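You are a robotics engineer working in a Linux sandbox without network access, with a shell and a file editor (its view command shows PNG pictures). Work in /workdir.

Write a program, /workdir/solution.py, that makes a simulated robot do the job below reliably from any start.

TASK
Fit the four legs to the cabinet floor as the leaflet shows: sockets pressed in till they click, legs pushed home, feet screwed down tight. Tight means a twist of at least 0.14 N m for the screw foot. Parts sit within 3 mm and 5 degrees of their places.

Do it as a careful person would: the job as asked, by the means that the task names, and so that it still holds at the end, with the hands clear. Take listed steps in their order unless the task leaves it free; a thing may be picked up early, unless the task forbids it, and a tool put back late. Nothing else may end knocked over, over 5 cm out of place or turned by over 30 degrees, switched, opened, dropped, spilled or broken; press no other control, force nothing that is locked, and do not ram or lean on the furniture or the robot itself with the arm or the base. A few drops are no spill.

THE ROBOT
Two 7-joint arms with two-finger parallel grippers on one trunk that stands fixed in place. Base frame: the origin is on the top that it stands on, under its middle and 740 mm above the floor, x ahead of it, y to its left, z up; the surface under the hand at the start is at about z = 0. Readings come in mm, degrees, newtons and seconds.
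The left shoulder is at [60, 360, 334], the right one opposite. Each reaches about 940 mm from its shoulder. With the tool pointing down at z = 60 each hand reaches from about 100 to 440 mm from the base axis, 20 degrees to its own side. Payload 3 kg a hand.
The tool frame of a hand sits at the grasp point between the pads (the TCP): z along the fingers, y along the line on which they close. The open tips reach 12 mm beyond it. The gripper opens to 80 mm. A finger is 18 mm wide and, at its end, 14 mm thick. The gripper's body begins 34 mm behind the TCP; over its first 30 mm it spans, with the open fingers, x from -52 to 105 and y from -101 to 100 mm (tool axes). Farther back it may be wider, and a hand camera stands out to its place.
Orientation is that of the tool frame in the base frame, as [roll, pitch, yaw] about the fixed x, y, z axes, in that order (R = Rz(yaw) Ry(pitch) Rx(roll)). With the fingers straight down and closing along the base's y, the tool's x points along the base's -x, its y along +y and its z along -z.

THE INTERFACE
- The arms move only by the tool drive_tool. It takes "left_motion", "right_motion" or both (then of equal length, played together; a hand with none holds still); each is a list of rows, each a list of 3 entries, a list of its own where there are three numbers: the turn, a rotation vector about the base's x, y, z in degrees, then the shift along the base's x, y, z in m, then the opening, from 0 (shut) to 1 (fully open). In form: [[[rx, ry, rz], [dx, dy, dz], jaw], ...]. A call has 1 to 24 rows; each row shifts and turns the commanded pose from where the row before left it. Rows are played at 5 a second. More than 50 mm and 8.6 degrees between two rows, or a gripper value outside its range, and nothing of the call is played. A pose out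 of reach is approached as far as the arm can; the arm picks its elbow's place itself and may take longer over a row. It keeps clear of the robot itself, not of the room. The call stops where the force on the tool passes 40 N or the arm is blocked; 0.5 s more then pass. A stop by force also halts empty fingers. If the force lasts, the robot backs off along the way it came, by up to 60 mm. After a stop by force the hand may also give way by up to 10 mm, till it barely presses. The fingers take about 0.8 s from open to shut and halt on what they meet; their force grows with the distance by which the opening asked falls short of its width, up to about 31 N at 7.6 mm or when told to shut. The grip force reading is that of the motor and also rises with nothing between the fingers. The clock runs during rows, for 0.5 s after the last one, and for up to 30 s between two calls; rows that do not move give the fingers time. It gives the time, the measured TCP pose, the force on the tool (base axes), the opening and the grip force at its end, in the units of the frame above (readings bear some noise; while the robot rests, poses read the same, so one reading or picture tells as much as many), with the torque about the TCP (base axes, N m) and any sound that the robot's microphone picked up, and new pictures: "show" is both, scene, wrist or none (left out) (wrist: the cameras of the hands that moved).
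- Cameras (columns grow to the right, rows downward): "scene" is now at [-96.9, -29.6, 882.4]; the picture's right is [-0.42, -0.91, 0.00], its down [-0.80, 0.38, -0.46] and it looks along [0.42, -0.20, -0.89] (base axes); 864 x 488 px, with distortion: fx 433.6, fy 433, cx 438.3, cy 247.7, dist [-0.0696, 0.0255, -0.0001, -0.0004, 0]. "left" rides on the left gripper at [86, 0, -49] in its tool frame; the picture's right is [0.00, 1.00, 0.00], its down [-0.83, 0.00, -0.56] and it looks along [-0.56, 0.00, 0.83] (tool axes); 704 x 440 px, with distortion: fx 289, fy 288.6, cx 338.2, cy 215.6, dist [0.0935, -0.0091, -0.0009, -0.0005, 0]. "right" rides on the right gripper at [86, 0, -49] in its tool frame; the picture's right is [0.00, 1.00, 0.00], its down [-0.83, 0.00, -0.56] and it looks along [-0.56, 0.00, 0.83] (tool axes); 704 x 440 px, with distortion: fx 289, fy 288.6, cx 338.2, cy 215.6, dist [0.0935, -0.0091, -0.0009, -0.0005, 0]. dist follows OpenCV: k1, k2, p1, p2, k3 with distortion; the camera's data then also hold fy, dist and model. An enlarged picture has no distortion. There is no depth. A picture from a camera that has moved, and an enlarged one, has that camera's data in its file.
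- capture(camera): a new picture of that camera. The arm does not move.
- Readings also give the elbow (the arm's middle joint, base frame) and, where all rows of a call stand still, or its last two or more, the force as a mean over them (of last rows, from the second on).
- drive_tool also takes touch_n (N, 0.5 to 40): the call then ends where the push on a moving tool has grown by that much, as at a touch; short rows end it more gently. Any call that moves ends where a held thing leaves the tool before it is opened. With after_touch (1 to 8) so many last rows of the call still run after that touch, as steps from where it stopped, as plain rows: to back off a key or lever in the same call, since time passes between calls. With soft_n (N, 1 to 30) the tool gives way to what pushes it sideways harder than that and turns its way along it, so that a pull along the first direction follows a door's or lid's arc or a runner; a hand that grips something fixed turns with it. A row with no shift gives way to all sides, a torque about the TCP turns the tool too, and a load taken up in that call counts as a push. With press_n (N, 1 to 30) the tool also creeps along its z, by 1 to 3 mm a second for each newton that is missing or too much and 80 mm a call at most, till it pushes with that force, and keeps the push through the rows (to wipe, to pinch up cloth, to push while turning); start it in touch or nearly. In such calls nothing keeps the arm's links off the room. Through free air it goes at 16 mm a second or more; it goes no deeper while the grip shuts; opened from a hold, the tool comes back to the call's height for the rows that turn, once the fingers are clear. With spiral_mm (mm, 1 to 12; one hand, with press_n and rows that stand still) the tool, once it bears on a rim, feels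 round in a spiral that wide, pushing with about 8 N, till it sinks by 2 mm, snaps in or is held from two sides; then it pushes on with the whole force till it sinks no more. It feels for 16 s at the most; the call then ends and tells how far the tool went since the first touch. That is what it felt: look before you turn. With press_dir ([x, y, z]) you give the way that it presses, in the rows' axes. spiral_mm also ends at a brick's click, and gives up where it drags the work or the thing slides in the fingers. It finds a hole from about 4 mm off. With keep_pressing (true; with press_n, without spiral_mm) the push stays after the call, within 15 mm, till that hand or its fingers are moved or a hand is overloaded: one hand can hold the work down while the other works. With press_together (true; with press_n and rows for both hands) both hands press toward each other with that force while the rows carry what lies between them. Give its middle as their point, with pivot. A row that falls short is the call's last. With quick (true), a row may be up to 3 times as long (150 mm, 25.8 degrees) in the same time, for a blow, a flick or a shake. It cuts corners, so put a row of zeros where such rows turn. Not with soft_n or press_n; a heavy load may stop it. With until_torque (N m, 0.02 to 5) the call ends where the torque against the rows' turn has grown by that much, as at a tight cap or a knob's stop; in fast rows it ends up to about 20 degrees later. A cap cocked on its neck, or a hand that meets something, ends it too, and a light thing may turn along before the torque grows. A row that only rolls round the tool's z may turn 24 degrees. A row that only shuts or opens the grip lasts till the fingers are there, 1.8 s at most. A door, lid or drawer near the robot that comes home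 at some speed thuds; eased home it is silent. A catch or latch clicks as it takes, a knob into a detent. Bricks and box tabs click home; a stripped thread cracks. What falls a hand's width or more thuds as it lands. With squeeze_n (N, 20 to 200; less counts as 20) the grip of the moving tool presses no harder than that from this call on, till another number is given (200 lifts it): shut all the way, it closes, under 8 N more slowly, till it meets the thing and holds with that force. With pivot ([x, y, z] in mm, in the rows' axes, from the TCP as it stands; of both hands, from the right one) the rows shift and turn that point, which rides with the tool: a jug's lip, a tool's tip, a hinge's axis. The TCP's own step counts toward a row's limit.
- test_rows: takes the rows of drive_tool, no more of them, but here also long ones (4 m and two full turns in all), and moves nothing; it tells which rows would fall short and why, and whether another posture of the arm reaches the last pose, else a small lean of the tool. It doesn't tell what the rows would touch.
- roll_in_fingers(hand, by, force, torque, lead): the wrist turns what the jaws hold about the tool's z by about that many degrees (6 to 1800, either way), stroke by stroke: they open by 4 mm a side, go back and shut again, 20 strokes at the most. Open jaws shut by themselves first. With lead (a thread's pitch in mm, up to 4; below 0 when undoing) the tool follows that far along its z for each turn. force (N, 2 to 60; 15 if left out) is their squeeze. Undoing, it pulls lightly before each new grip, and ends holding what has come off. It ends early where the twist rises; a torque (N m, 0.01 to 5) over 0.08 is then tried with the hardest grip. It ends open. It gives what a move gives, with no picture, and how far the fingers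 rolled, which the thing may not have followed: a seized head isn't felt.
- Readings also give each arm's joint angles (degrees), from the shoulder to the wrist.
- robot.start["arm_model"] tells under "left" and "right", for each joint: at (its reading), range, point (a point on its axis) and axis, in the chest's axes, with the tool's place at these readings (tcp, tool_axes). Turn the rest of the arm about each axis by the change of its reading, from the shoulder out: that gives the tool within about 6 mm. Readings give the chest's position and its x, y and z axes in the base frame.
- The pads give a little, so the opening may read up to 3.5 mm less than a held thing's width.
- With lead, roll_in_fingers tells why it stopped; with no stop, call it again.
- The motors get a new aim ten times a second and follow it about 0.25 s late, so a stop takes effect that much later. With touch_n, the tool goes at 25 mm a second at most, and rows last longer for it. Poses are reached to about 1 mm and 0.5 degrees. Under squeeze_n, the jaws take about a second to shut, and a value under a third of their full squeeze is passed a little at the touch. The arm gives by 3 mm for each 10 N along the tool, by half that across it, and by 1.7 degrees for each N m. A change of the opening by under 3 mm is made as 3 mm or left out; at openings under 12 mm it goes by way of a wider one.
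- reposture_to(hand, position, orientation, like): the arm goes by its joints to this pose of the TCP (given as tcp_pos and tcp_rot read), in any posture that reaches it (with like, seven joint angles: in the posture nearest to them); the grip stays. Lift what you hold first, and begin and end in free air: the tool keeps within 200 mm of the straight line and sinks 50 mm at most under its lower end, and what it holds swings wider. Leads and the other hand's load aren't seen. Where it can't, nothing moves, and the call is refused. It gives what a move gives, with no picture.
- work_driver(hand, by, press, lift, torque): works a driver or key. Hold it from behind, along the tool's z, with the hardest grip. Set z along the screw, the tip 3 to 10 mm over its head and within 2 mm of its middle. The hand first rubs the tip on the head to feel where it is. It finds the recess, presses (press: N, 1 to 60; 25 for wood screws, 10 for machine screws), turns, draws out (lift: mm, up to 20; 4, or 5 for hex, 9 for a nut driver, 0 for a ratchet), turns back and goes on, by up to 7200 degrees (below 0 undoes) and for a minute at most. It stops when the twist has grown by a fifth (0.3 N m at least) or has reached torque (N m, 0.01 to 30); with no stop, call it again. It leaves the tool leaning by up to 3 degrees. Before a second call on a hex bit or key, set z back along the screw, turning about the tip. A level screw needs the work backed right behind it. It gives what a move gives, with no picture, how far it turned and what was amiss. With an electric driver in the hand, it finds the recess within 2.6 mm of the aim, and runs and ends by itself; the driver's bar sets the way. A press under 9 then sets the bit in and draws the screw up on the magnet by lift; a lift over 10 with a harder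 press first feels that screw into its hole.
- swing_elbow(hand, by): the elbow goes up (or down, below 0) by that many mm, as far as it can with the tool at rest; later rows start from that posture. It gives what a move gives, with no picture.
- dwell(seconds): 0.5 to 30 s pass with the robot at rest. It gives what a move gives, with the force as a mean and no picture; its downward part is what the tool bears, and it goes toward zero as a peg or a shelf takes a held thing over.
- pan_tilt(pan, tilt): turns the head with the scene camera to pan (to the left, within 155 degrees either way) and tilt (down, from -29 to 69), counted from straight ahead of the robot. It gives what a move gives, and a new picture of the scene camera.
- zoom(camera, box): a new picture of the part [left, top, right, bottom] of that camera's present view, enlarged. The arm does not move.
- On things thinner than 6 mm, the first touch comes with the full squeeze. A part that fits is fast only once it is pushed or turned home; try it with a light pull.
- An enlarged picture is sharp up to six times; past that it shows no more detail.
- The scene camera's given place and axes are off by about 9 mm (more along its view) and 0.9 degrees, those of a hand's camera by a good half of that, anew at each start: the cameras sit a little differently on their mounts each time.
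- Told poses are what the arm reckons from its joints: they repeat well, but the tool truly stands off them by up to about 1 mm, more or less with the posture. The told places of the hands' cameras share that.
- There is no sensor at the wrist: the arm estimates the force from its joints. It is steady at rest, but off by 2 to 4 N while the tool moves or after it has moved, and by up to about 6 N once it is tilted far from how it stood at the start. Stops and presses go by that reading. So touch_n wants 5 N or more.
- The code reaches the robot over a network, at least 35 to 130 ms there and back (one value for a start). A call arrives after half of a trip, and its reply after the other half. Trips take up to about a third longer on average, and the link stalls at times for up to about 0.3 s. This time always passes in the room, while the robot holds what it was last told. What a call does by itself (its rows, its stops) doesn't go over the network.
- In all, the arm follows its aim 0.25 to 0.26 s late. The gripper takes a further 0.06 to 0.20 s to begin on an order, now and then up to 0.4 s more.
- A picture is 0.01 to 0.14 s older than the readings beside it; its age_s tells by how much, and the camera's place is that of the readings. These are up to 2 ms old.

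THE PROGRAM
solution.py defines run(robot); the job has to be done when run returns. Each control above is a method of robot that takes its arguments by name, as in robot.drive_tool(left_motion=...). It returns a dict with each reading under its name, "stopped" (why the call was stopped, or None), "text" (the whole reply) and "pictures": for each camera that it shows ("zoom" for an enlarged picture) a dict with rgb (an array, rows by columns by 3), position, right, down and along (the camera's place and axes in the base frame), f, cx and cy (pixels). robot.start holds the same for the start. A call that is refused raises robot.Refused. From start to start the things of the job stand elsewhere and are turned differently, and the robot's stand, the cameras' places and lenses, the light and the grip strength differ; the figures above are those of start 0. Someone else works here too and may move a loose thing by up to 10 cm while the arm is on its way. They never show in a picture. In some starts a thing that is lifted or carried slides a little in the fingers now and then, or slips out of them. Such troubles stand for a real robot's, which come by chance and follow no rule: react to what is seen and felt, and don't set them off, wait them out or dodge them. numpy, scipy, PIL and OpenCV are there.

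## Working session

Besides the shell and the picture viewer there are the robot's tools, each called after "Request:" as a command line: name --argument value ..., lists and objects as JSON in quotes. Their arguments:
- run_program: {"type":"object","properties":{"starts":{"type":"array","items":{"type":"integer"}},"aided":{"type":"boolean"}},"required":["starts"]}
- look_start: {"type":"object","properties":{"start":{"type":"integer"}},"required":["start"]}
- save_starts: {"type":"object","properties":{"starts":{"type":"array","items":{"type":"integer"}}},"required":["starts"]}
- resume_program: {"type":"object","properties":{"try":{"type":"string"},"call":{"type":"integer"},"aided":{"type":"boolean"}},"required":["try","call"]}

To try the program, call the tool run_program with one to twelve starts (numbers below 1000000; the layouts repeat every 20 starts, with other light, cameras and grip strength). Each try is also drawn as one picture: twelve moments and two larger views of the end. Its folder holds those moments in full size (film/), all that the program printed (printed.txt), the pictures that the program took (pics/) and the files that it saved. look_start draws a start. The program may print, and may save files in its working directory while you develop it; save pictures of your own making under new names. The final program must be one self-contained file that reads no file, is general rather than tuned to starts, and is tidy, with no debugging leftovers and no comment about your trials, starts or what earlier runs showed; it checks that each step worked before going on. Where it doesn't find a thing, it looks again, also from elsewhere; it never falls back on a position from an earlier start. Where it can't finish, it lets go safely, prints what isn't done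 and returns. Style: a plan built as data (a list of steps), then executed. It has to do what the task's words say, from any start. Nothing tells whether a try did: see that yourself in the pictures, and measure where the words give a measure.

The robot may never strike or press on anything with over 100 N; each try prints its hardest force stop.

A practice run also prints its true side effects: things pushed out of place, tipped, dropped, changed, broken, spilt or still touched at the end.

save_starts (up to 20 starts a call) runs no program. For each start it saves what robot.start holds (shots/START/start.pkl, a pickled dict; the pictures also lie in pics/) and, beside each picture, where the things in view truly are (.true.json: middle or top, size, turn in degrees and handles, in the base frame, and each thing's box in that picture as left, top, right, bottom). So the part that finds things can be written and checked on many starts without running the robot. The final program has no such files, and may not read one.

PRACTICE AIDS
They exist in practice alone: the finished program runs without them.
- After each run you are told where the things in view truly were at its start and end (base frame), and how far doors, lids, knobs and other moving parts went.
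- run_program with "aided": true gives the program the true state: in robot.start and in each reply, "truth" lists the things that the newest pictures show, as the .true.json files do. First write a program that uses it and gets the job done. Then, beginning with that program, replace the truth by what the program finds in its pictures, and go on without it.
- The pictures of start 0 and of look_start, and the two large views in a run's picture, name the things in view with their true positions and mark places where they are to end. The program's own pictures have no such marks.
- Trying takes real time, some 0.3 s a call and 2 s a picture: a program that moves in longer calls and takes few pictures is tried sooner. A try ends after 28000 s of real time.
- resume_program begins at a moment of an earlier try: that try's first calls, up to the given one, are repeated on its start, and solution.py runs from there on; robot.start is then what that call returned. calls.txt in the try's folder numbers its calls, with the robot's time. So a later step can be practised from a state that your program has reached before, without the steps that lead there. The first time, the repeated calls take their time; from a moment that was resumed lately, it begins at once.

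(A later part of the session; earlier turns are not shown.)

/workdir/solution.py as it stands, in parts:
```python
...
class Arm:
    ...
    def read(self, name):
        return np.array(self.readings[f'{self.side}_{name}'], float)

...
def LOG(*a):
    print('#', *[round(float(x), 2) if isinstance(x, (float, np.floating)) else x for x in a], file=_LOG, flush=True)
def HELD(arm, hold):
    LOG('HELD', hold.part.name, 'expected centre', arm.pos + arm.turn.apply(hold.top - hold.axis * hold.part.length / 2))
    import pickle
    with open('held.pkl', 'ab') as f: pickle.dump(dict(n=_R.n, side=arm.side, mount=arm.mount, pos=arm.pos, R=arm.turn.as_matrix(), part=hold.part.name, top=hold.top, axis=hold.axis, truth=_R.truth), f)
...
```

```bash
cd /workdir && cat dev/build.sh && wc -l src/*.py dev/hook.py && cat src/00_head.py src/10_vision.py
```

```text
#!/bin/bash
cd /workdir; cat src/00_head.py src/10_vision.py src/20_arm.py src/30_job.py dev/hook.py $1 > solution.py; python3 -m py_compile solution.py && wc -l solution.py
   58 src/00_head.py
  164 src/10_vision.py
  146 src/20_arm.py
  432 src/30_job.py
   41 dev/hook.py
  841 total
"""Fit four legs to a cabinet floor: press in the sockets, push the legs home, screw the feet tight.

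Lengths are in mm, angles in degrees, places in the robot's base frame.
"""
from collections import namedtuple
from contextlib import suppress
from itertools import permutations

import cv2
import numpy as np
from scipy.optimize import least_squares
from scipy.spatial.transform import Rotation as Rot

# ---------------------------------------------------------------- the kit
# shape: groups of (radius, height over the top) rings whose hull is an outline in a picture
# spot: (radius, height over the top) of the dark spot by which the part is first noticed
# stored, fitted, carried: heights over the cabinet floor of the top (of the TCP when carried)
# grip: depth of the fingertips under the top; entry, home: how deep it goes in without and with its push
Part = namedtuple('Part', 'name shape spot width length grip stored fitted carried entry home push')
HOLE = Part('hole', [[(7.3, 0)]], (7.3, 0), *[0] * 9)
SOCKET = Part('socket', [[(26.5, -26), (26.5, -21), (20, 0)]], (25, -16), 40, 37, 18.5, 31, 26, 120, 2.5, 11, 30)
LEG = Part('leg', [[(14, 0)], [(10.2, 0)]], (9.5, 0), 28, 75, 26, 68, 81, 157, 20, 20, 25)
FOOT = Part('foot', [[(22.4, -13), (22.4, 0)]], (23, -6), 45, 32, 13, 20, 96, 155, 5, 5, 0)
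PARTS = (SOCKET, LEG, FOOT)
BENEATH = {'socket': HOLE, 'leg': SOCKET, 'foot': LEG}
CORNERS = {'near left': (-70, 130), 'far left': (70, 130), 'near right': (-70, -130), 'far right': (70, -130)}
FLOOR_THICKNESS = 31.0                       # the cabinet floor together with the board under it
THREAD_PITCH, THREAD_LENGTH = 2.0, 12.5
FIRM_TWIST, AIMED_TWIST = 0.25, 0.42         # N m: the 0.14 asked for, plus what the arms may misjudge

# ---------------------------------------------------------------- the robot
UP = np.array([0.0, 0.0, 1.0])
ATTEMPTS = 3
STROKE = 264.0                               # the wrist's turn in one grip
FITTED_BY = {'left': ('near left', 'near right'), 'right': ('far left', 'far right')}
TIP_REACH, FINGER_HALF_WIDTH = 12.0, 9.0
WRIST, WRIST_REACH = np.array([88.0, 0.0, -207.0]), (228.0, 695.0)
CAMERA_PLACE, CAMERA_AXIS = np.array([86.0, 0.0, -49.0]), np.array([-0.563, 0.0, 0.826])
PRESS_GIVE = 0.39                            # mm a newton by which a press leaves the aim beyond the tool
PARKING = {'left': ([350.0, 380.0, 360.0], 0, [-5, -50, 0, 157, 0, 73, -4]),
           'right': ([280.0, -640.0, 380.0], -45, [25, -73, -51, 141, -49, 99, 40])}
# To tighten, the corner's own arm holds the leg with its fingers level on this heading ...
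HEADINGS = {'near left': -105, 'far left': -95, 'near right': 100, 'far right': 90}
# ... in this posture; the other hand is turned by this much against it, in a posture that keeps the arms apart.
TIGHTENING = {'left': ([41, 8, -5, 148, 106, 79, 22], 225, [33, -25, 5, 160, 30, 45, -110]),
              'right': ([0, 14, -43, 145, 41, 109, 8], 160, [38, 42, 38, 92, -23, 35, -20])}

Sighting = namedtuple('Sighting', 'part top axis share')


class Failed(Exception):
    """A step did not work."""


def unit(vector):
    return vector / (np.linalg.norm(vector) + 1e-12)


# ---------------------------------------------------------------- seeing

class View:
    """One picture with its camera; `mount` corrects the camera's place and turn in its own axes."""

    def __init__(self, picture, mount=np.zeros(6)):
        self.picture = picture
        self.rgb = picture['rgb'].astype(np.float32)
        self.remount(mount)

    def remount(self, mount):
        told = np.array([self.picture[k] for k in ('right', 'down', 'along')], float).T
        self.eye = self.picture['position'] + told @ mount[:3]
        self.axes = told @ Rot.from_rotvec(mount[3:], degrees=True).as_matrix()

    def project(self, points):
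        p, c = self.picture, (points - self.eye) @ self.axes
        depth = np.maximum(c[..., 2], 1.0)
        x, y = np.clip(c[..., 0] / depth, -1.8, 1.8), np.clip(c[..., 1] / depth, -1.8, 1.8)
        k1, k2, p1, p2, k3 = p['dist']
        r2 = x * x + y * y
        gain = 1 + r2 * (k1 + r2 * (k2 + r2 * k3))
        u = x * gain + 2 * p1 * x * y + p2 * (r2 + 2 * x * x)
        v = y * gain + p1 * (r2 + 2 * y * y) + 2 * p2 * x * y
        return np.stack([p['f'] * u + p['cx'], p['fy'] * v + p['cy']], -1)

    def sample(self, pixels):
        """Colours at a 2-D array of pixel places, NaN outside the picture."""
        return cv2.remap(self.rgb, pixels.astype(np.float32), None, cv2.INTER_LINEAR,
                         borderMode=cv2.BORDER_CONSTANT, borderValue=(np.nan,) * 3)

    def scale(self, point):
        """Pixels per millimetre at a point."""
        return self.picture['f'] / np.linalg.norm(point - self.eye)


def dark_spots(view, centre, reach, radius, most=14):
    """Middles of dark round spots of about that radius on the level of `centre`, best first."""
    step = radius / 5
    ticks = np.arange(-reach - 2 * radius, reach + 2 * radius, step)
    grid = centre + np.stack([*np.meshgrid(ticks, ticks), np.zeros((len(ticks),) * 2)], -1)
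    light = cv2.GaussianBlur(np.log(view.sample(view.project(grid))[..., 0] + 20), (3, 3), 0)

    def ring(cells, count):
        return np.array([np.roll(light, (round(cells * np.sin(a)), round(cells * np.cos(a))), (0, 1))
                         for a in np.arange(count) * 2 * np.pi / count])

    score = np.nan_to_num(np.sort(ring(7, 12), 0)[3:9].mean(0) - np.maximum(ring(3, 8).mean(0), light))
    score[np.linalg.norm(grid - centre, axis=-1) > reach] = 0
    peaks = (score > 0.2) & (score == cv2.dilate(score, np.ones((9, 9))))
    return list(grid[peaks][np.argsort(-score[peaks])[:most]])


def outline(view, shape, top, axis):
    """Points of a round part's outline (as offsets from `top`) and their outward normals in the picture."""
    u = unit(np.cross(axis, [0.6, 0.8, 0.0]))
    angles = np.arange(48)[:, None] * np.pi / 24
    circle = np.cos(angles) * u + np.sin(angles) * np.cross(axis, u)
    offsets, normals = [], []
    for rings in shape:
        points = np.concatenate([radius * circle + height * axis for radius, height in rings])
        pixels = view.project(top + points)
        hull = cv2.convexHull(pixels.astype(np.float32), returnPoints=False).ravel()
        for a, b in zip(hull, np.roll(hull, 1)):
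            if abs(rings[a // 48][0] - rings[b // 48][0]) > 3:
                continue
            along = pixels[b] - pixels[a]
            normal = unit(np.array([along[1], -along[0]]))
            normal *= np.sign(normal @ (pixels[a] - pixels.mean(0)))
            count = max(1, int(np.linalg.norm(points[b] - points[a]) / 3))
            for share in (np.arange(count) + 0.5) / count:
                offsets.append(points[a] + share * (points[b] - points[a]))
                normals.append(normal)
    return np.array(offsets), np.array(normals)


def edges(view, pixels, normals, width):
    """For each pixel, the distance along its normal to the clearest edge, and that edge's strength."""
    ticks = np.arange(-width - 2, width + 2.1, 0.5)
    colours = view.sample(pixels[:, None] + ticks[:, None] * normals[:, None])
    slope = np.nan_to_num(np.linalg.norm(colours[:, 6:] - colours[:, :-6], axis=-1))
    before, middle, after = slope[:, :-2], slope[:, 1:-1], slope[:, 2:]
    strength = middle * (middle >= np.maximum(before, after)) / np.sqrt(np.nan_to_num(colours[:, 4:-4].mean(-1)) + 20)
    ticks = ticks[4:-4]
    gap = ticks + np.clip((after - before) / np.maximum(2 * middle - before - after, 1e-3), -1, 1) / 4
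    best = np.arange(len(pixels)), (strength * (1 - 0.4 * (ticks / width) ** 2)).argmax(1)
    return gap[best], strength[best]


def fit(view, part, top, slack, free=np.eye(3)[:2], axis=UP):
    """Lay a part's outline on the picture's edges, from a guess that is up to `slack` mm off.

    The part may move along the rows of `free`. The sighting tells the share of its outline that was found.
    """
    width = max(2.0, slack * view.scale(top))
    for window in np.maximum(2.5, width * np.array([1, 0.7, 0.45, 0.3, 0.15, 0])):
        offsets, normals = outline(view, part.shape, top, axis)
        pixels = view.project(top + offsets)
        gap, strength = edges(view, pixels, normals, window)
        slopes = [np.sum((view.project(top + offsets + move) - pixels) * normals, 1) for move in free]
        slopes = np.column_stack(slopes + [np.ones(len(gap))])
        damping = np.diag([0.05] * len(free) + [5.0])
        miss = gap
        for spread in (window, window / 2, window / 4):
            weighted = slopes.T * np.minimum(strength / 3, 1) / (1 + (miss / spread) ** 2)
            change = np.linalg.solve(weighted @ slopes + damping, weighted @ gap)
            miss = gap - slopes @ change
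        top = top + change[:-1] @ free
    found = (np.abs(miss) < 1.0) & (strength > 1.5)
    return Sighting(part, top, axis, found.mean())


def distinct(sightings, gap):
    """The sightings, clearest first, without those that lie within `gap` of a clearer one."""
    kept = []
    for seen in sorted(sightings, key=lambda s: -s.share):
        if all(np.linalg.norm((seen.top - other.top)[:2]) > gap for other in kept):
            kept.append(seen)
    return kept


def search(view, part, near, reach, least=0.62, most=14):
    """Upright parts of one kind with their tops within `reach` of `near` and on its level, clearest first."""
    radius, height = part.spot
    guesses = [spot - height * UP for spot in dark_spots(view, near + height * UP, reach, radius, most)]
    sightings = [fit(view, part, guess, 0.4 * radius) for guess in guesses]
    return distinct([seen for seen in sightings if seen.share >= least], radius)


def hole_pattern(spots, tolerance):
    """The four holes of the cabinet floor, by corner, if at least three of the spots make up their pattern."""
    plan = np.array(list(CORNERS.values())) @ [1, 1j]
    seen = np.array([spot.top[:2] @ [1, 1j] for spot in spots])
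    best, best_score = None, 2.0
    for (a, b), (i, j) in ((ab, ij) for ab in permutations(range(len(seen)), 2) for ij in ((0, 3), (1, 2))):
        spin = (seen[b] - seen[a]) / (plan[j] - plan[i])
        if abs(abs(spin) - 1) < 0.05 and spin.real > 0:
            holes = seen[a] + spin * (plan - plan[i])
            gaps = np.abs(holes[:, None] - seen).min(1)
            score = np.sum((1 - gaps / tolerance / 2)[gaps < tolerance])
            if score > best_score:
                best, best_score = holes, score
    return best is not None and {name: np.array([h.real, h.imag, spots[0].top[2]]) for name, h in zip(CORNERS, best)}


def solve_mount(sightings, holes):
    """The camera's true seat on the hand, and the holes, from (view, corner, pixel) sightings."""
    names = list(holes)
    guess = np.array([holes[name] for name in names])

    def unpack(x):
        return dict(zip(names, guess + np.column_stack([x[6:].reshape(4, 2), np.zeros(4)])))

    def misses(x):
        places, rows = unpack(x), [x[:3] / 6, x[3:6] / 0.5, x[6:] / 50]
        for view, name, pixel in sightings:
            view.remount(x[:6])
            rows.append((view.project(places[name]) - pixel) / np.hypot(0.3, 0.4 * view.scale(places[name])))
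        return np.concatenate(rows)

    x = least_squares(misses, np.zeros(14), loss='soft_l1').x
    return x[:6], unpack(x), np.sqrt(np.mean(misses(x)[14:] ** 2))
```

```bash
cd /workdir && cat src/20_arm.py && cat dev/hook.py
```

```text
# ---------------------------------------------------------------- moving

def tool_turn(yaw, tilt=0.0):
    """Fingers down with the camera toward yaw + 180; a positive tilt lifts the camera's side."""
    return Rot.from_euler('ZYX', [yaw, tilt, 0], degrees=True) * Rot.from_euler('y', 180, degrees=True)


def tip_depth(turn):
    """How far the lowest corner of the fingertips lies under the TCP."""
    axes = turn.as_matrix()
    return -TIP_REACH * axes[2, 2] + FINGER_HALF_WIDTH * abs(axes[2, 0])


class Arm:
    """One arm and its camera; `readings` holds the newest readings of both arms."""

    def __init__(self, robot, side, readings):
        self.robot, self.side, self.readings = robot, side, readings
        self.sign = 1 if side == 'left' else -1
        self.shoulder = robot.start['chest position'] + np.array(robot.start['arm_model'][side]['point'][1])
        self.mount = np.zeros(6)
        self.jaw = 1.0
        self.overdrive = np.zeros(3)
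        self.parked = False

    def read(self, name):
        return np.array(self.readings[f'{self.side}_{name}'], float)

    @property
    def pos(self):
        return self.read('tcp_pos')

    @property
    def turn(self):
        return Rot.from_euler('xyz', self.read('tcp_rot'), degrees=True)

    def call(self, control, **arguments):
        try:
            reply = getattr(self.robot, control)(**arguments)
        except self.robot.Refused as refusal:
            raise Failed(f'the {self.side} arm refuses a move: {refusal}')
        self.readings.update(reply)
        return reply

    def row(self, turn=(0, 0, 0), shift=(0, 0, 0)):
        return [[float(a) for a in turn], [float(a) / 1000 for a in shift], self.jaw]

    def drive(self, rows, **options):
        for first in range(0, len(rows), 24):
            reply = self.call('drive_tool', **{f'{self.side}_motion': rows[first:first + 24]}, **options)
            if reply['stopped']:
                break
        return reply

    def rows_to(self, pos, turn=None, step=45.0):
        shift = pos - self.pos - self.overdrive
        self.overdrive = np.zeros(3)
        swing = np.zeros(3) if turn is None else (turn * self.turn.inv()).as_rotvec(degrees=True)
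        count = int(np.ceil(max(np.linalg.norm(shift) / step, np.linalg.norm(swing) / 8.4, 1)))
        return [self.row(swing / count, shift / count)] * count

    def rows_round(self, angle):
        count = max(1, int(np.ceil(abs(angle) / 24 - 1e-6)))
        return [self.row(turn=UP * angle / count)] * count

    def move(self, pos, turn=None, step=45.0, within=8.0):
        """Go straight to a pose at `step` mm a row, and correct till the TCP is `within` so many mm of it."""
        for _ in range(3):
            reply = self.drive(self.rows_to(pos, turn, step) + [self.row()])
            if reply['stopped']:
                raise Failed(f"the {self.side} arm was stopped: {reply['stopped']}")
            if np.linalg.norm(self.pos - pos) < within:
                return
        if np.linalg.norm(self.pos - pos) > 8.0:
            raise Failed(f'the {self.side} arm does not reach {np.round(pos)}')

    def reaches(self, poses):
        """Whether the arm can go straight through these poses, one after the other."""
        poses = [(self.pos, self.turn)] + poses
        rows = [self.row((turn * old_turn.inv()).as_rotvec(degrees=True), pos - old_pos)
                for (old_pos, old_turn), (pos, turn) in zip(poses, poses[1:])]
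        return 'fall short' not in self.robot.test_rows(**{f'{self.side}_motion': rows})['text']

    def rise(self, height):
        if self.pos[2] < height - 5:
            self.move(np.array([*self.pos[:2], height]), step=35.0)

    def back_off(self, distance):
        self.move(self.pos - distance * self.turn.apply(UP), step=25.0)

    def touch_down(self, height):
        """Sink to that height, or till something is felt."""
        rows = self.rows_to(np.array([*self.pos[:2], height]), step=3.0)
        return bool(self.drive(rows, touch_n=6)['stopped'])

    def press(self, force, rows, **options):
        """Push straight down through the rows; tells whether something was heard to snap in."""
        self.overdrive = -PRESS_GIVE * force * UP
        return 'snap' in self.drive(rows, press_n=force, press_dir=[0, 0, -1], **options)['text'].partition('heard:')[2]

    def set_jaws(self, opening):
        self.jaw = opening / 80
        self.drive([self.row()])

    def grips(self, part):
        return -3.5 < self.read('width') - part.width < 2.0

    def reposture(self, pos, turn, like):
        reply = self.call('reposture_to', hand=self.side, position=[float(a) for a in pos], like=[float(a) for a in like],
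                          orientation=[float(a) for a in turn.as_euler('xyz', degrees=True)])
        self.overdrive, self.parked = np.zeros(3), False
        if reply['stopped']:
            raise Failed(f"the {self.side} arm was stopped: {reply['stopped']}")

    def enter(self, pos, turn):
        """Go by the joints to a pose over the work, in the plain elbow-up posture."""
        roll = (turn * tool_turn(self.bearing(pos)).inv()).as_euler('ZYX', degrees=True)[0]
        self.reposture(pos, turn, [-self.sign * self.bearing(pos), 0, 0, 135, 0, 45, self.sign * roll])

    def park(self):
        if not self.parked:
            pos, yaw, like = PARKING[self.side]
            self.reposture(np.array(pos), tool_turn(yaw), like)
            self.parked = True

    def bearing(self, point):
        return np.degrees(np.arctan2(*(point - self.shoulder)[1::-1]))

    def stance(self, target, offset=np.zeros(3), tilt=0, roll=0):
        """The tilt nearest to `tilt`, and the pose, in which the arm has `target` at `offset` in the tool's axes."""
        for lean in sorted(range(-30, 41, 2), key=lambda a: abs(a - tilt)):
            plain = tool_turn(self.bearing(target), lean)
            turn = plain * Rot.from_euler('z', roll, degrees=True)
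            pos = target - turn.apply(offset)
            if WRIST_REACH[0] < np.linalg.norm(pos + plain.apply(WRIST) - self.shoulder) < WRIST_REACH[1]:
                return lean, pos, turn
        raise Failed(f'the {self.side} arm cannot reach {np.round(target)}')

    def viewpoint(self, target, distance, tilt=0, roll=0):
        """A pose from which the camera has `target` in its middle."""
        return self.stance(target, CAMERA_PLACE + distance * CAMERA_AXIS, tilt, roll)[1:]

    def look(self):
        return View(self.robot.capture(camera=self.side)['pictures'][self.side], self.mount)




# ================= dev hooks
np.set_printoptions(suppress=True, precision=1, linewidth=250)
_LOG = None; _R = None
def LOG(*a):
    print('#', *[round(float(x), 2) if isinstance(x, (float, np.floating)) else x for x in a], file=_LOG, flush=True)
def HELD(arm, hold):
    LOG('HELD', hold.part.name, 'expected centre', arm.pos + arm.turn.apply(hold.top - hold.axis * hold.part.length / 2))
    import pickle
    with open('held.pkl', 'ab') as f: pickle.dump(dict(n=_R.n, side=arm.side, mount=arm.mount, pos=arm.pos, R=arm.turn.as_matrix(), part=hold.part.name, top=hold.top, axis=hold.axis, truth=_R.truth), f)
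class _Robot:
    def __init__(s, robot): s.r = robot; s.start = robot.start; s.Refused = robot.Refused; s.n = 0; s.last = robot.start; s.truth = []
    def __getattr__(s, name):
        def f(**k):
            s.n += 1
            try: r = getattr(s.r, name)(**k)
            except s.Refused as e:
                print(s.n, name, 'REFUSED', e, file=_LOG, flush=True); raise
            h = k.get('hand') or ('left' if 'left_motion' in k else 'right' if 'right_motion' in k else k.get('camera'))
            ex = [l for l in r.get('text', '').split('\n') if not l.startswith(("stops so far", 'left_', 'right_', 't:', 'chest', 'head pan', 'left joints allow', 'right joints allow', 'taken'))]
            if name == 'test_rows': print(s.n, name, r['text'][:100], file=_LOG, flush=True)
            elif name == 'pan_tilt': print(s.n, name, file=_LOG, flush=True)
            elif name == 'capture':
                with open('caps.pkl', 'ab') as f: __import__('pickle').dump(dict(n=s.n, side=h, pos=r['pictures'][h]['position'], truth=r.get('truth')), f)
                s.truth = [t for t in r.get('truth', []) if t['name'] in ('cabinet leg', 'leg socket', 'screw foot')]
                p = np.array(s.last[h + '_tcp_pos']) if h != 'scene' else np.zeros(3)
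                T = sorted(s.truth, key=lambda t: np.hypot(*(np.array(t['centre']) - p)[:2]))[:3]
                print(s.n, 'capture', h, *[f"{t['name'].split()[-1]} {t['centre']} y{t.get('yaw')} t{t.get('tilt')};" for t in T if np.hypot(*(np.array(t['centre']) - p)[:2]) < 85], file=_LOG, flush=True)
            elif h in ('left', 'right') and h + '_tcp_pos' in r:
                s.last = r
                o = {a: b for a, b in k.items() if a in ('touch_n', 'press_n', 'spiral_mm')}
                print(s.n, name[:5], h[0].upper(), len(k.get(h + '_motion', [])), o or '', 't', r['t'], r[h + '_tcp_pos'], r[h + '_tcp_rot'], 'F', r[h + '_force'], 'Tz', r[h + '_torque'][2], 'w', r[h + '_width'], 'q', np.round(r[h + '_joint angles']).astype(int), *[e[:150] for e in ex], file=_LOG, flush=True)
            else: print(s.n, name, file=_LOG, flush=True)
            return r
        return f
_run = run
def run(robot):
    global _LOG, _R
    _LOG = open('log.txt', 'w'); _R = _Robot(robot)
    _run(_R)
```

```bash
cd /workdir && sed -n 1,420p src/30_job.py
```

```text
# ---------------------------------------------------------------- the work

Hold = namedtuple('Hold', 'arm part top axis tilt origin')   # top and axis are in the tool's axes


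class Job:
    """The steps of the plan, and what has been found out so far."""

    def __init__(self, robot):
        self.robot = robot
        readings = dict(robot.start)
        self.arms = {side: Arm(robot, side, readings) for side in ('left', 'right')}
        self.holes = {}
        self.uppermost = dict.fromkeys(CORNERS, HOLE)
        self.stock = {side: {part.name: [] for part in PARTS} for side in self.arms}
        self.held = None

    def other(self, arm):
        return self.arms['right' if arm.side == 'left' else 'left']

    @property
    def middle(self):
        return np.mean(list(self.holes.values()), 0)

    def level(self, height):
        return (self.middle[2] if self.holes else FLOOR_THICKNESS) + height

    def top_at(self, corner, part):
        return self.holes[corner] + part.fitted * UP

    def clear(self, arm):
        if not arm.parked:
            arm.rise(self.level(175))
            arm.park()

    def upper_first(self):
        return sorted(self.arms.values(), key=lambda arm: -arm.pos[2])

    def clear_hands(self):
        for arm in self.upper_first():
            self.clear(arm)

    def take_turn(self, side):
        arm = self.arms[side]
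        self.clear(self.other(arm))
        return arm

    def travel(self, arm, pos, turn):
        """Bring an empty hand over the parts' heads to a pose."""
        high = self.level(175)
        arm.rise(high)
        arm.enter(np.array([*pos[:2], max(pos[2], high)]), turn)
        if pos[2] < high:
            arm.move(pos, turn)

    # ------------------------------------------------------------ finding things

    def clear_view(self):
        for arm in self.arms.values():
            arm.rise(PARKING[arm.side][0][2])
            arm.park()

    def find_floor(self):
        pan, tilt = self.robot.start['head pan, tilt']
        for more_pan, more_tilt in ((0, 0), (-25, -10), (30, -10), (0, -30)):
            reply = self.robot.pan_tilt(pan=pan + more_pan, tilt=tilt + more_tilt)
            view = View(reply['pictures']['scene'])
            middle = view.eye + view.axes[:, 2] * (FLOOR_THICKNESS - view.eye[2]) / view.axes[2, 2]
            self.holes = hole_pattern(search(view, HOLE, middle, 500, least=0.7, most=60), 8.0)
            if self.holes:
                return
        raise Failed('the cabinet floor is not in sight')

    def overlook(self, arm):
        self.travel(arm, *arm.viewpoint(self.middle, 330, tilt=20))
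        view = arm.look()
        self.holes = hole_pattern(search(view, HOLE, self.middle, 200), 8.0) or self.holes
        return view

    def feel_floor(self, side):
        """Touch the floor's middle with shut fingers, for its height."""
        arm = self.take_turn(side)
        self.overlook(arm)
        arm.jaw = 0.0
        arm.move(*arm.stance(self.middle + (TIP_REACH + 12) * UP)[1:])
        if not arm.touch_down(self.middle[2]):
            raise Failed('the cabinet floor is not felt where it was seen')
        height = arm.pos[2] - tip_depth(arm.turn)
        self.holes = {name: np.array([*hole[:2], height]) for name, hole in self.holes.items()}
        arm.jaw = 1.0

    def calibrate(self, side):
        """Find how the hand's camera sits, from views of the holes with the hand turned several ways."""
        arm = self.take_turn(side)
        views = [self.overlook(arm)]
        first, second = FITTED_BY[side]
        for corner, roll in ((first, -80), (first, 0), (second, 0), (second, 100), (first, 100)):
            arm.move(*arm.viewpoint(self.holes[corner], 180, roll=roll * arm.sign))
            views.append(arm.look())
        sightings = []
        for view in views:
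            view.remount(np.zeros(6))
            for name, hole in self.holes.items():
                if unit(view.eye - hole)[2] > 0.53:
                    sightings += [(view, name, view.project(seen.top)) for seen in search(view, HOLE, hole, 25, 0.8)[:1]]
        mount, holes, scatter = solve_mount(sightings, self.holes)
        LOG('mount', side, mount, scatter, len(sightings), holes)
        if len({id(view) for view, _, _ in sightings}) < 5 or scatter > 1.0:
            raise Failed(f'the {side} camera does not see the holes well')
        arm.mount, self.holes = mount, holes

    def survey(self, arm, out, ahead):
        """Look over the tray at this arm's end of the floor, and note the loose parts, the nearest last."""
        across = unit(self.holes['far left'] - self.holes['near left'])
        along = arm.sign * np.cross(UP, across)
        spot = self.middle + out * along + ahead * across
        self.travel(arm, *arm.viewpoint(spot, 310, tilt=20))
        view = arm.look()
        loose = [seen for kind in PARTS for seen in search(view, kind, spot + kind.stored * UP, 190)
                 if (seen.top - self.middle) @ along > 200]
        loose = [seen for seen in loose if all(seen.share > rival.share - 0.12 for rival in loose
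                                               if np.linalg.norm((seen.top - rival.top)[:2]) < 35)]
        loose.sort(key=lambda seen: -np.linalg.norm(seen.top - arm.shoulder))
        LOG('stock', *[f'{s.part.name} {s.top[:2]} {s.share:.2f}' for s in loose])
        self.stock[arm.side] = {kind.name: [seen.top for seen in loose if seen.part is kind] for kind in PARTS}

    def whereabouts(self, arm, part):
        """Places where a loose part of that kind may stand: as last seen, then from one new look after another."""
        for lookout in (None, (300, 0), (300, 70), (380, -30), (200, 0)):
            if lookout:
                self.survey(arm, *lookout)
            while self.stock[arm.side][part.name]:
                yield self.stock[arm.side][part.name].pop()

    def sight(self, arm, part, near, reach=12, least=0.62):
        """The top of an upright part that should be at about that place, or None."""
        view = arm.look()
        seen = fit(view, part, near, 3.0)
        LOG('sight', part.name, near, seen.top, seen.share)
        sightings = [seen] if seen.share > 0.8 else search(view, part, near, reach, least)
        return sightings[0].top if sightings else None

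    def height_over_seat(self, arm, part, corner):
        """Look at a fitted part: how far its top is over where it has to end."""
        top = self.top_at(corner, part)
        arm.rise(top[2] + 45)
        for distance, roll in ((170, 0), (200, 45 * arm.sign)):
            arm.move(*arm.viewpoint(top, distance, roll=roll))
            view = arm.look()
            guesses = [top + rise * UP for rise in (0, 6, 12)] + [seen.top for seen in search(view, part, top, 15)]
            seen = max((fit(view, part, guess, 3.0, free=np.eye(3)) for guess in guesses), key=lambda s: s.share)
            LOG('height', part.name, corner, seen.top - top, seen.share)
            if seen.share > 0.65 and np.linalg.norm((seen.top - top)[:2]) < 8:
                self.holes[corner] = np.array([*seen.top[:2], self.holes[corner][2]])
                return seen.top[2] - top[2]
        self.uppermost[corner] = BENEATH[part.name]
        raise Failed(f'the {corner} {part.name} is not in its place')

    # ------------------------------------------------------------ fitting the parts

    def pick(self, arm, part):
        for near in self.whereabouts(arm, part):
            tilt, _, turn = arm.stance(near + (TIP_REACH - part.grip) * UP)
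            self.travel(arm, near - turn.apply(CAMERA_PLACE + 160 * CAMERA_AXIS), turn)
            top = self.sight(arm, part, near, reach=20)
            if top is not None:
                break
        else:
            raise Failed(f'no loose {part.name} is in sight')
        arm.set_jaws(part.width + 24)
        pos = top + (tip_depth(turn) - part.grip) * UP
        if tilt:
            arm.move(pos + 30 * UP, turn)
        arm.move(pos, turn, step=22.0, within=1.5)
        arm.set_jaws(0)
        if not arm.grips(part):
            raise Failed(f'the {part.name} is not in the fingers')
        back = arm.turn.inv()
        self.held = Hold(arm, part, back.apply(top - arm.pos) * [1, 0, 1], unit(back.apply(UP) * [1, 0, 1]), tilt,
                         (arm.pos, turn))
        arm.rise(self.level(part.carried))

    def carry(self, arm, corner):
        """Bring the held part over a corner; gives the pose in which its tip would meet the mouth there."""
        part, tilt = self.held.part, self.held.tilt
        below = BENEATH[part.name]
        seat = self.top_at(corner, below)
        for roll in (-60, -90, 0, 60) if tilt > 15 else (0, -60, -90, 60):
            turn = tool_turn(arm.bearing(seat) + roll * arm.sign, tilt)
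            pointing = turn.apply(UP)
            over = seat + pointing * (part.carried - below.fitted) / pointing[2]
            if arm.reaches([(over, turn), (self.top_at(corner, part) - 15 * UP, turn)]):
                break
        else:
            raise Failed(f'the {arm.side} arm cannot reach the {corner} corner')
        arm.move(over, turn)
        mouth = self.sight(arm, below, seat)
        HELD(arm, self.held)
        if not arm.grips(part):
            raise Failed(f'the {part.name} slipped out of the fingers')
        if mouth is None:
            raise Failed(f'the {corner} {below.name} is not seen')
        self.holes[corner] = mouth - below.fitted * UP
        return mouth - turn.apply(self.held.top - part.length * self.held.axis), turn

    def insert(self, arm, corner):
        part = self.held.part
        meeting, turn = self.carry(arm, corner)

        def depth():
            return meeting[2] - arm.pos[2]

        def lower(start):
            arm.move(start, turn, step=30.0, within=0.7)
            arm.touch_down(meeting[2] - part.entry - 8)
            LOG('touch', part.name, corner, 'depth', depth(), 'off', arm.pos - meeting)

        # The part may have slid in the fingers: a touch on the rim beside the mouth tells where its tip is.
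        lower(meeting + turn.apply([0, 8, 0]) + part.grip * UP)
        meeting[2] = arm.pos[2]
        arm.move(arm.pos + 6 * UP, turn)
        lower(meeting + 6 * UP)
        clicked = False
        for force, options in ((10, {}), (max(part.push, 10), {'spiral_mm': 6})):
            if depth() < part.entry - 1.5:
                clicked = arm.press(force, [arm.row()] * 6, **options)
                LOG('spiral' if options else 'nudge', depth(), arm.pos - meeting)
        if not (clicked or part.entry - 2 < depth() < part.home + 5):
            raise Failed(f'the {part.name} does not go into the {corner} {BENEATH[part.name].name}')
        if part.push:
            clicked |= arm.press(part.push, [arm.row()] * 8)
        LOG('pressed', depth(), arm.pos - meeting, clicked)
        if not (clicked or depth() > part.home - 2):
            raise Failed(f'the {corner} {part.name} does not go home')
        arm.set_jaws(part.width + 14)
        self.held, self.uppermost[corner] = None, part

    def push_home(self, arm, part, corner, excess):
        """Take a part that stands too high again, and press it down."""
        _, pos, turn = arm.stance(self.top_at(corner, part) + (excess + TIP_REACH - part.grip) * UP, roll=60 * arm.sign)
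        arm.jaw = (part.width + 20) / 80
        arm.move(pos + 45 * UP, turn)
        arm.move(pos, turn, step=15.0, within=1.5)
        arm.set_jaws(0)
        arm.press(30, [arm.row()] * 10)
        arm.set_jaws(part.width + 14)

    def fit_part(self, side, part, corner):
        arm = self.take_turn(side)
        if self.uppermost[corner] is not part:
            if not self.held:
                self.pick(arm, part)
            self.insert(arm, corner)
        excess = self.height_over_seat(arm, part, corner)
        if part is not FOOT and excess > 3.0:
            self.push_home(arm, part, corner, excess)
            if self.height_over_seat(arm, part, corner) > 3.5:
                raise Failed(f'the {corner} {part.name} does not go home')

    # ------------------------------------------------------------ screwing

    def run_down(self, side, corner):
        """Spin a foot down its thread in long strokes, pressing so that the leg does not turn along."""
        arm = self.take_turn(side)
        thread = np.clip(self.height_over_seat(arm, FOOT, corner) + 1, 0, THREAD_LENGTH)
        seated = self.top_at(corner, FOOT) + (TIP_REACH - FOOT.grip) * UP
        yaw = arm.bearing(seated)
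        start = yaw + STROKE / 2 - 48 * arm.sign
        arm.jaw = (FOOT.width + 14) / 80
        arm.move(seated + (thread + 25) * UP, tool_turn(yaw))
        for _ in range(int(np.ceil(thread / THREAD_PITCH * 360 / STROKE + 0.3))):
            arm.jaw = (FOOT.width + 14) / 80
            pos = seated + thread * UP
            arm.drive([arm.row()] + arm.rows_to(pos, step=15.0) + arm.rows_round(start - yaw))
            if np.linalg.norm(arm.pos - pos) > 1.5:
                arm.move(pos)
            arm.jaw = 0.0
            arm.press(15, [arm.row()] * 2 + arm.rows_round(-STROKE))
            if not arm.grips(FOOT):
                raise Failed(f'the {corner} foot is not in the fingers')
            yaw = start - STROKE
            thread = max(0.0, thread - THREAD_PITCH * STROKE / 360)
        arm.set_jaws(FOOT.width + 14)
        arm.drive(arm.rows_to(seated + 35 * UP) + arm.rows_round(arm.bearing(seated) - yaw))
        if self.height_over_seat(arm, FOOT, corner) > 4.5:
            raise Failed(f'the {corner} foot has not gone down its thread')

    def hold_leg(self, arm, corner):
        """Grip a fitted leg from the side, between its socket and its foot."""
        turn = tool_turn(HEADINGS[corner] + 180, 84)
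        ahead = unit(turn.apply(UP) * [1, 1, 0])
        top, waist = self.top_at(corner, FOOT), self.holes[corner] + 57 * UP
        arm.reposture(waist - 65 * ahead + 150 * UP, turn, TIGHTENING[arm.side][0])
        arm.jaw = (LEG.width + 20) / 80
        arm.move(waist - 55 * ahead + 15 * UP, turn, step=30.0)
        seen = self.sight(arm, FOOT, top, least=0.5)
        if seen is not None:
            waist = waist + seen - top
        arm.move(waist - 30 * ahead, turn, step=15.0, within=1.0)
        arm.move(waist - ahead, turn, step=10.0, within=1.5)
        arm.set_jaws(0)
        if not arm.grips(LEG):
            raise Failed(f'the {corner} leg is not in the fingers')

    def twist_foot(self, screwer, holder):
        """Twist the foot in small steps till it resists; gives the twist that went away as the fingers let go."""
        def twist():
            return (screwer.read('torque')[2] - holder.read('torque')[2]) / 2

        screwer.set_jaws(0)
        if not screwer.grips(FOOT):
            raise Failed('the foot is not in the fingers')
        rest = twist()
        for _ in range(24):
            screwer.drive([screwer.row(turn=-1.5 * UP)])
            LOG('twist', twist() - rest)
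            if twist() - rest > AIMED_TWIST:
                break
        loaded = twist()
        screwer.set_jaws(FOOT.width + 16)
        LOG('released', loaded - rest, loaded - twist())
        return loaded - twist()

    def tighten(self, side, corner):
        """One hand holds the leg while the other twists the foot from above, till two twists running are firm."""
        holder = self.arms[side]
        screwer = self.other(holder)
        self.clear_hands()
        self.hold_leg(holder, corner)
        _, offset, like = TIGHTENING[side]
        turn, top = tool_turn(HEADINGS[corner] + offset, -20), self.top_at(corner, FOOT)
        pointing = turn.apply(UP)
        screwer.reposture(top - 100 * pointing, turn, like)
        seen = self.sight(screwer, FOOT, top, least=0.5)
        pos = (top if seen is None else seen) + UP
        screwer.jaw = (FOOT.width + 16) / 80
        screwer.move(pos - 30 * pointing, turn)
        twists = [0.0]
        while min(twists[-2:]) < FIRM_TWIST:
            if len(twists) > 10:
                raise Failed(f'the {corner} foot does not get tight')
            screwer.move(pos, turn, step=15.0, within=1.2)
            twists.append(self.twist_foot(screwer, holder))
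        screwer.back_off(90)
        holder.set_jaws(LEG.width + 20)
        holder.back_off(55)
        self.clear_hands()

    def inspect(self, side, corner):
        """Look at a finished leg once more: its foot has to stand straight over the hole, at the right height."""
        arm = self.take_turn(side)
        self.travel(arm, *arm.viewpoint(self.top_at(corner, FOOT), 170))
        if self.height_over_seat(arm, FOOT, corner) > 4.5:
            raise Failed(f'the {corner} leg stands too high')

    # ------------------------------------------------------------ when a step fails

    def withdraw(self):
        """Let go of all but a carried part, and bring the hands out of the work, the upper one first."""
        if self.held and not self.held.arm.grips(self.held.part):
            self.held = None
        if not self.held:
            self.stock = {side: {part.name: [] for part in PARTS} for side in self.arms}
        for arm in self.upper_first():
            with suppress(Failed):
                if self.held and self.held.arm is arm:
                    arm.rise(self.level(175))
                elif not arm.parked:
                    arm.set_jaws(np.clip(arm.read('width') + 16, 44, 80))
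                    if arm.pos[2] < self.level(150):
                        arm.back_off(55)
                    self.clear(arm)

    def put_back(self):
        """Return a carried part to where it was taken."""
        arm, part, (pos, turn) = self.held.arm, self.held.part, self.held.origin
        self.held = None
        arm.move(np.array([*pos[:2], arm.pos[2]]), turn)
        arm.move(pos + 30 * UP, turn, step=30.0, within=1.0)
        arm.touch_down(pos[2] - 5)
        arm.set_jaws(part.width + 20)
        arm.rise(self.level(175))

    def attempt(self, step):
        """Run a step, again if it fails; tells whether it got done."""
        for _ in range(ATTEMPTS):
            try:
                step.action(self, *step.arguments)
                return True
            except Failed as trouble:
                print(f'Trying to {step.title}: {trouble}.')
                LOG('FAILED', trouble)
                self.withdraw()
        if self.held:
            with suppress(Failed):
                self.put_back()
        return False


# ---------------------------------------------------------------- the plan

Step = namedtuple('Step', 'title corner action arguments')   # all depends on a step that has no corner


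def make_plan():
    plan = [Step('clear the view', None, Job.clear_view, ()),
            Step('find the cabinet floor', None, Job.find_floor, ()),
            Step('feel the height of the floor', None, Job.feel_floor, ('left',))]
    plan += [Step(f'calibrate the {side} camera', None, Job.calibrate, (side,)) for side in ('left', 'right')]
    for part, verb, sides in ((SOCKET, 'press in', ('right', 'left')), (LEG, 'push home', ('left', 'right')),
                              (FOOT, 'set on', ('right', 'left'))):
        for side, corner in ((side, corner) for side in sides for corner in FITTED_BY[side]):
            plan.append(Step(f'{verb} the {corner} {part.name}', corner, Job.fit_part, (side, part, corner)))
            if part is FOOT:
                plan.append(Step(f'screw down the {corner} foot', corner, Job.run_down, (side, corner)))
    plan += [Step(f'tighten the {corner} foot', corner, Job.tighten, (corner.split()[1], corner)) for corner in CORNERS]
    plan += [Step(f'check the {corner} leg', corner, Job.inspect, (side, corner))
             for side in ('left', 'right') for corner in FITTED_BY[side]]
    return plan
```

```bash
cd /workdir && sed -n 421,900p src/30_job.py
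```

```text
def run(robot):
    job, given_up = Job(robot), set()
    for step in make_plan():
        LOG('STEP', step.title)
        if given_up & {None, step.corner} or not job.attempt(step):
            given_up.add(step.corner)
            print(f'Not done: {step.title}.')
    if not job.attempt(Step('bring the hands clear', None, Job.clear_hands, ())):
        print('Not done: bring the hands clear.')
    elif not given_up:
        print('All four legs are fitted and their feet are tight.')
```

```bash
cd /workdir && cat > dev/final.py <<'EOF'
import re
s=''.join(open(f'/workdir/src/{n}.py').read() for n in ('00_head','10_vision','20_arm','30_job'))
s=''.join(l for l in s.splitlines(True) if not re.match(r'\s*(LOG|HELD)\(',l))
open('/workdir/solution.py','w').write(s.rstrip('\n')+'\n')
EOF
python3 dev/final.py && python3 -m py_compile solution.py && wc -l solution.py && grep -n "LOG\|HELD" solution.py; cat dev/e9.py; nproc; ls runs | tail -15
```

```text
788 solution.py


def run(robot):
    """dev: drop the legs, photograph them"""
    import pickle
    global _LOG, _R
    _LOG = open('log.txt', 'w'); _R = _Robot(robot)
    job = Job(_R)
    for step in make_plan()[:5]: job.attempt(step)
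    rng = np.random.default_rng(int(abs(robot.start['pictures']['scene']['position'][0]) * 1000))
    data = []
    def shot(arm, tag, target=None):
        r = _R.capture(camera=arm.side)
        data.append(dict(tag=tag, side=arm.side, picture=r['pictures'][arm.side], mount=arm.mount, truth=r['truth'], target=target, holes=job.holes, jaw=arm.jaw))
        return [t for t in r['truth'] if t['name'] == 'cabinet leg']
    for side in ('left', 'right'):
        arm = job.take_turn(side)
        rise = Arm.rise
        for k in range(2):
            def drop(height):
                h = rng.uniform(35, 80); s = rng.normal(0, 2.0, 2); t = rng.normal(0, 1.0, 2)
                rows = [arm.row(turn=[*t, 0], shift=[*(s * i), h / 2]) for i in (0, 1)]
                arm.jaw = 0.55
                arm.drive(rows + [arm.row(shift=UP * (105 - h) / 2)] * 2 + [arm.row()] * 3)
            grips = arm.grips
            def g(part):
                arm.rise = drop; return True
            arm.grips = g
            try: job.pick(arm, LEG)
            except Failed as e: LOG('FAILED', e)
            del arm.grips; arm.__dict__.pop('rise', None); job.held = None
        arm.set_jaws(80)
        legs = []
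        across = unit(job.holes['far left'] - job.holes['near left']); along = arm.sign * np.cross(UP, across)
        for out, ahead in ((300, 0), (300, 70), (380, -30), (200, 0), (380, 90), (200, 110)):
            try: job.travel(arm, *arm.viewpoint(job.middle + out * along + ahead * across, 310, tilt=20))
            except Failed as e: LOG('FAILED', e); continue
            for t in shot(arm, ('survey', out, ahead)):
                if t['tilt'] > 20 and all(np.linalg.norm(np.array(t['centre']) - u['centre']) > 10 for u in legs): legs.append(t)
        for t in legs:
            c = np.array(t['centre'])
            LOG('LYING', t)
            if not (150 < c[0] < 560 + job.middle[0] - 321 and (c[1] + 226) * arm.sign > 0 and c[2] > 0): continue
            for tilt, roll in ((20, 0), (0, -90), (0, 90)):
                try: job.travel(arm, *arm.viewpoint(c, 280, tilt=tilt, roll=roll)); shot(arm, ('close', tilt, roll), t)
                except Failed as e: LOG('FAILED', e)
    job.clear_hands()
    _R.capture(camera='scene')
    pickle.dump(data, open('drops.pkl', 'wb'))
2
022_start21
022_start22
022_start23
022_start24
022_start25
023_start26
023_start27
023_start28
023_start29
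023_start30
023_start31
023_start32
023_start33
023_start34
023_start35
```

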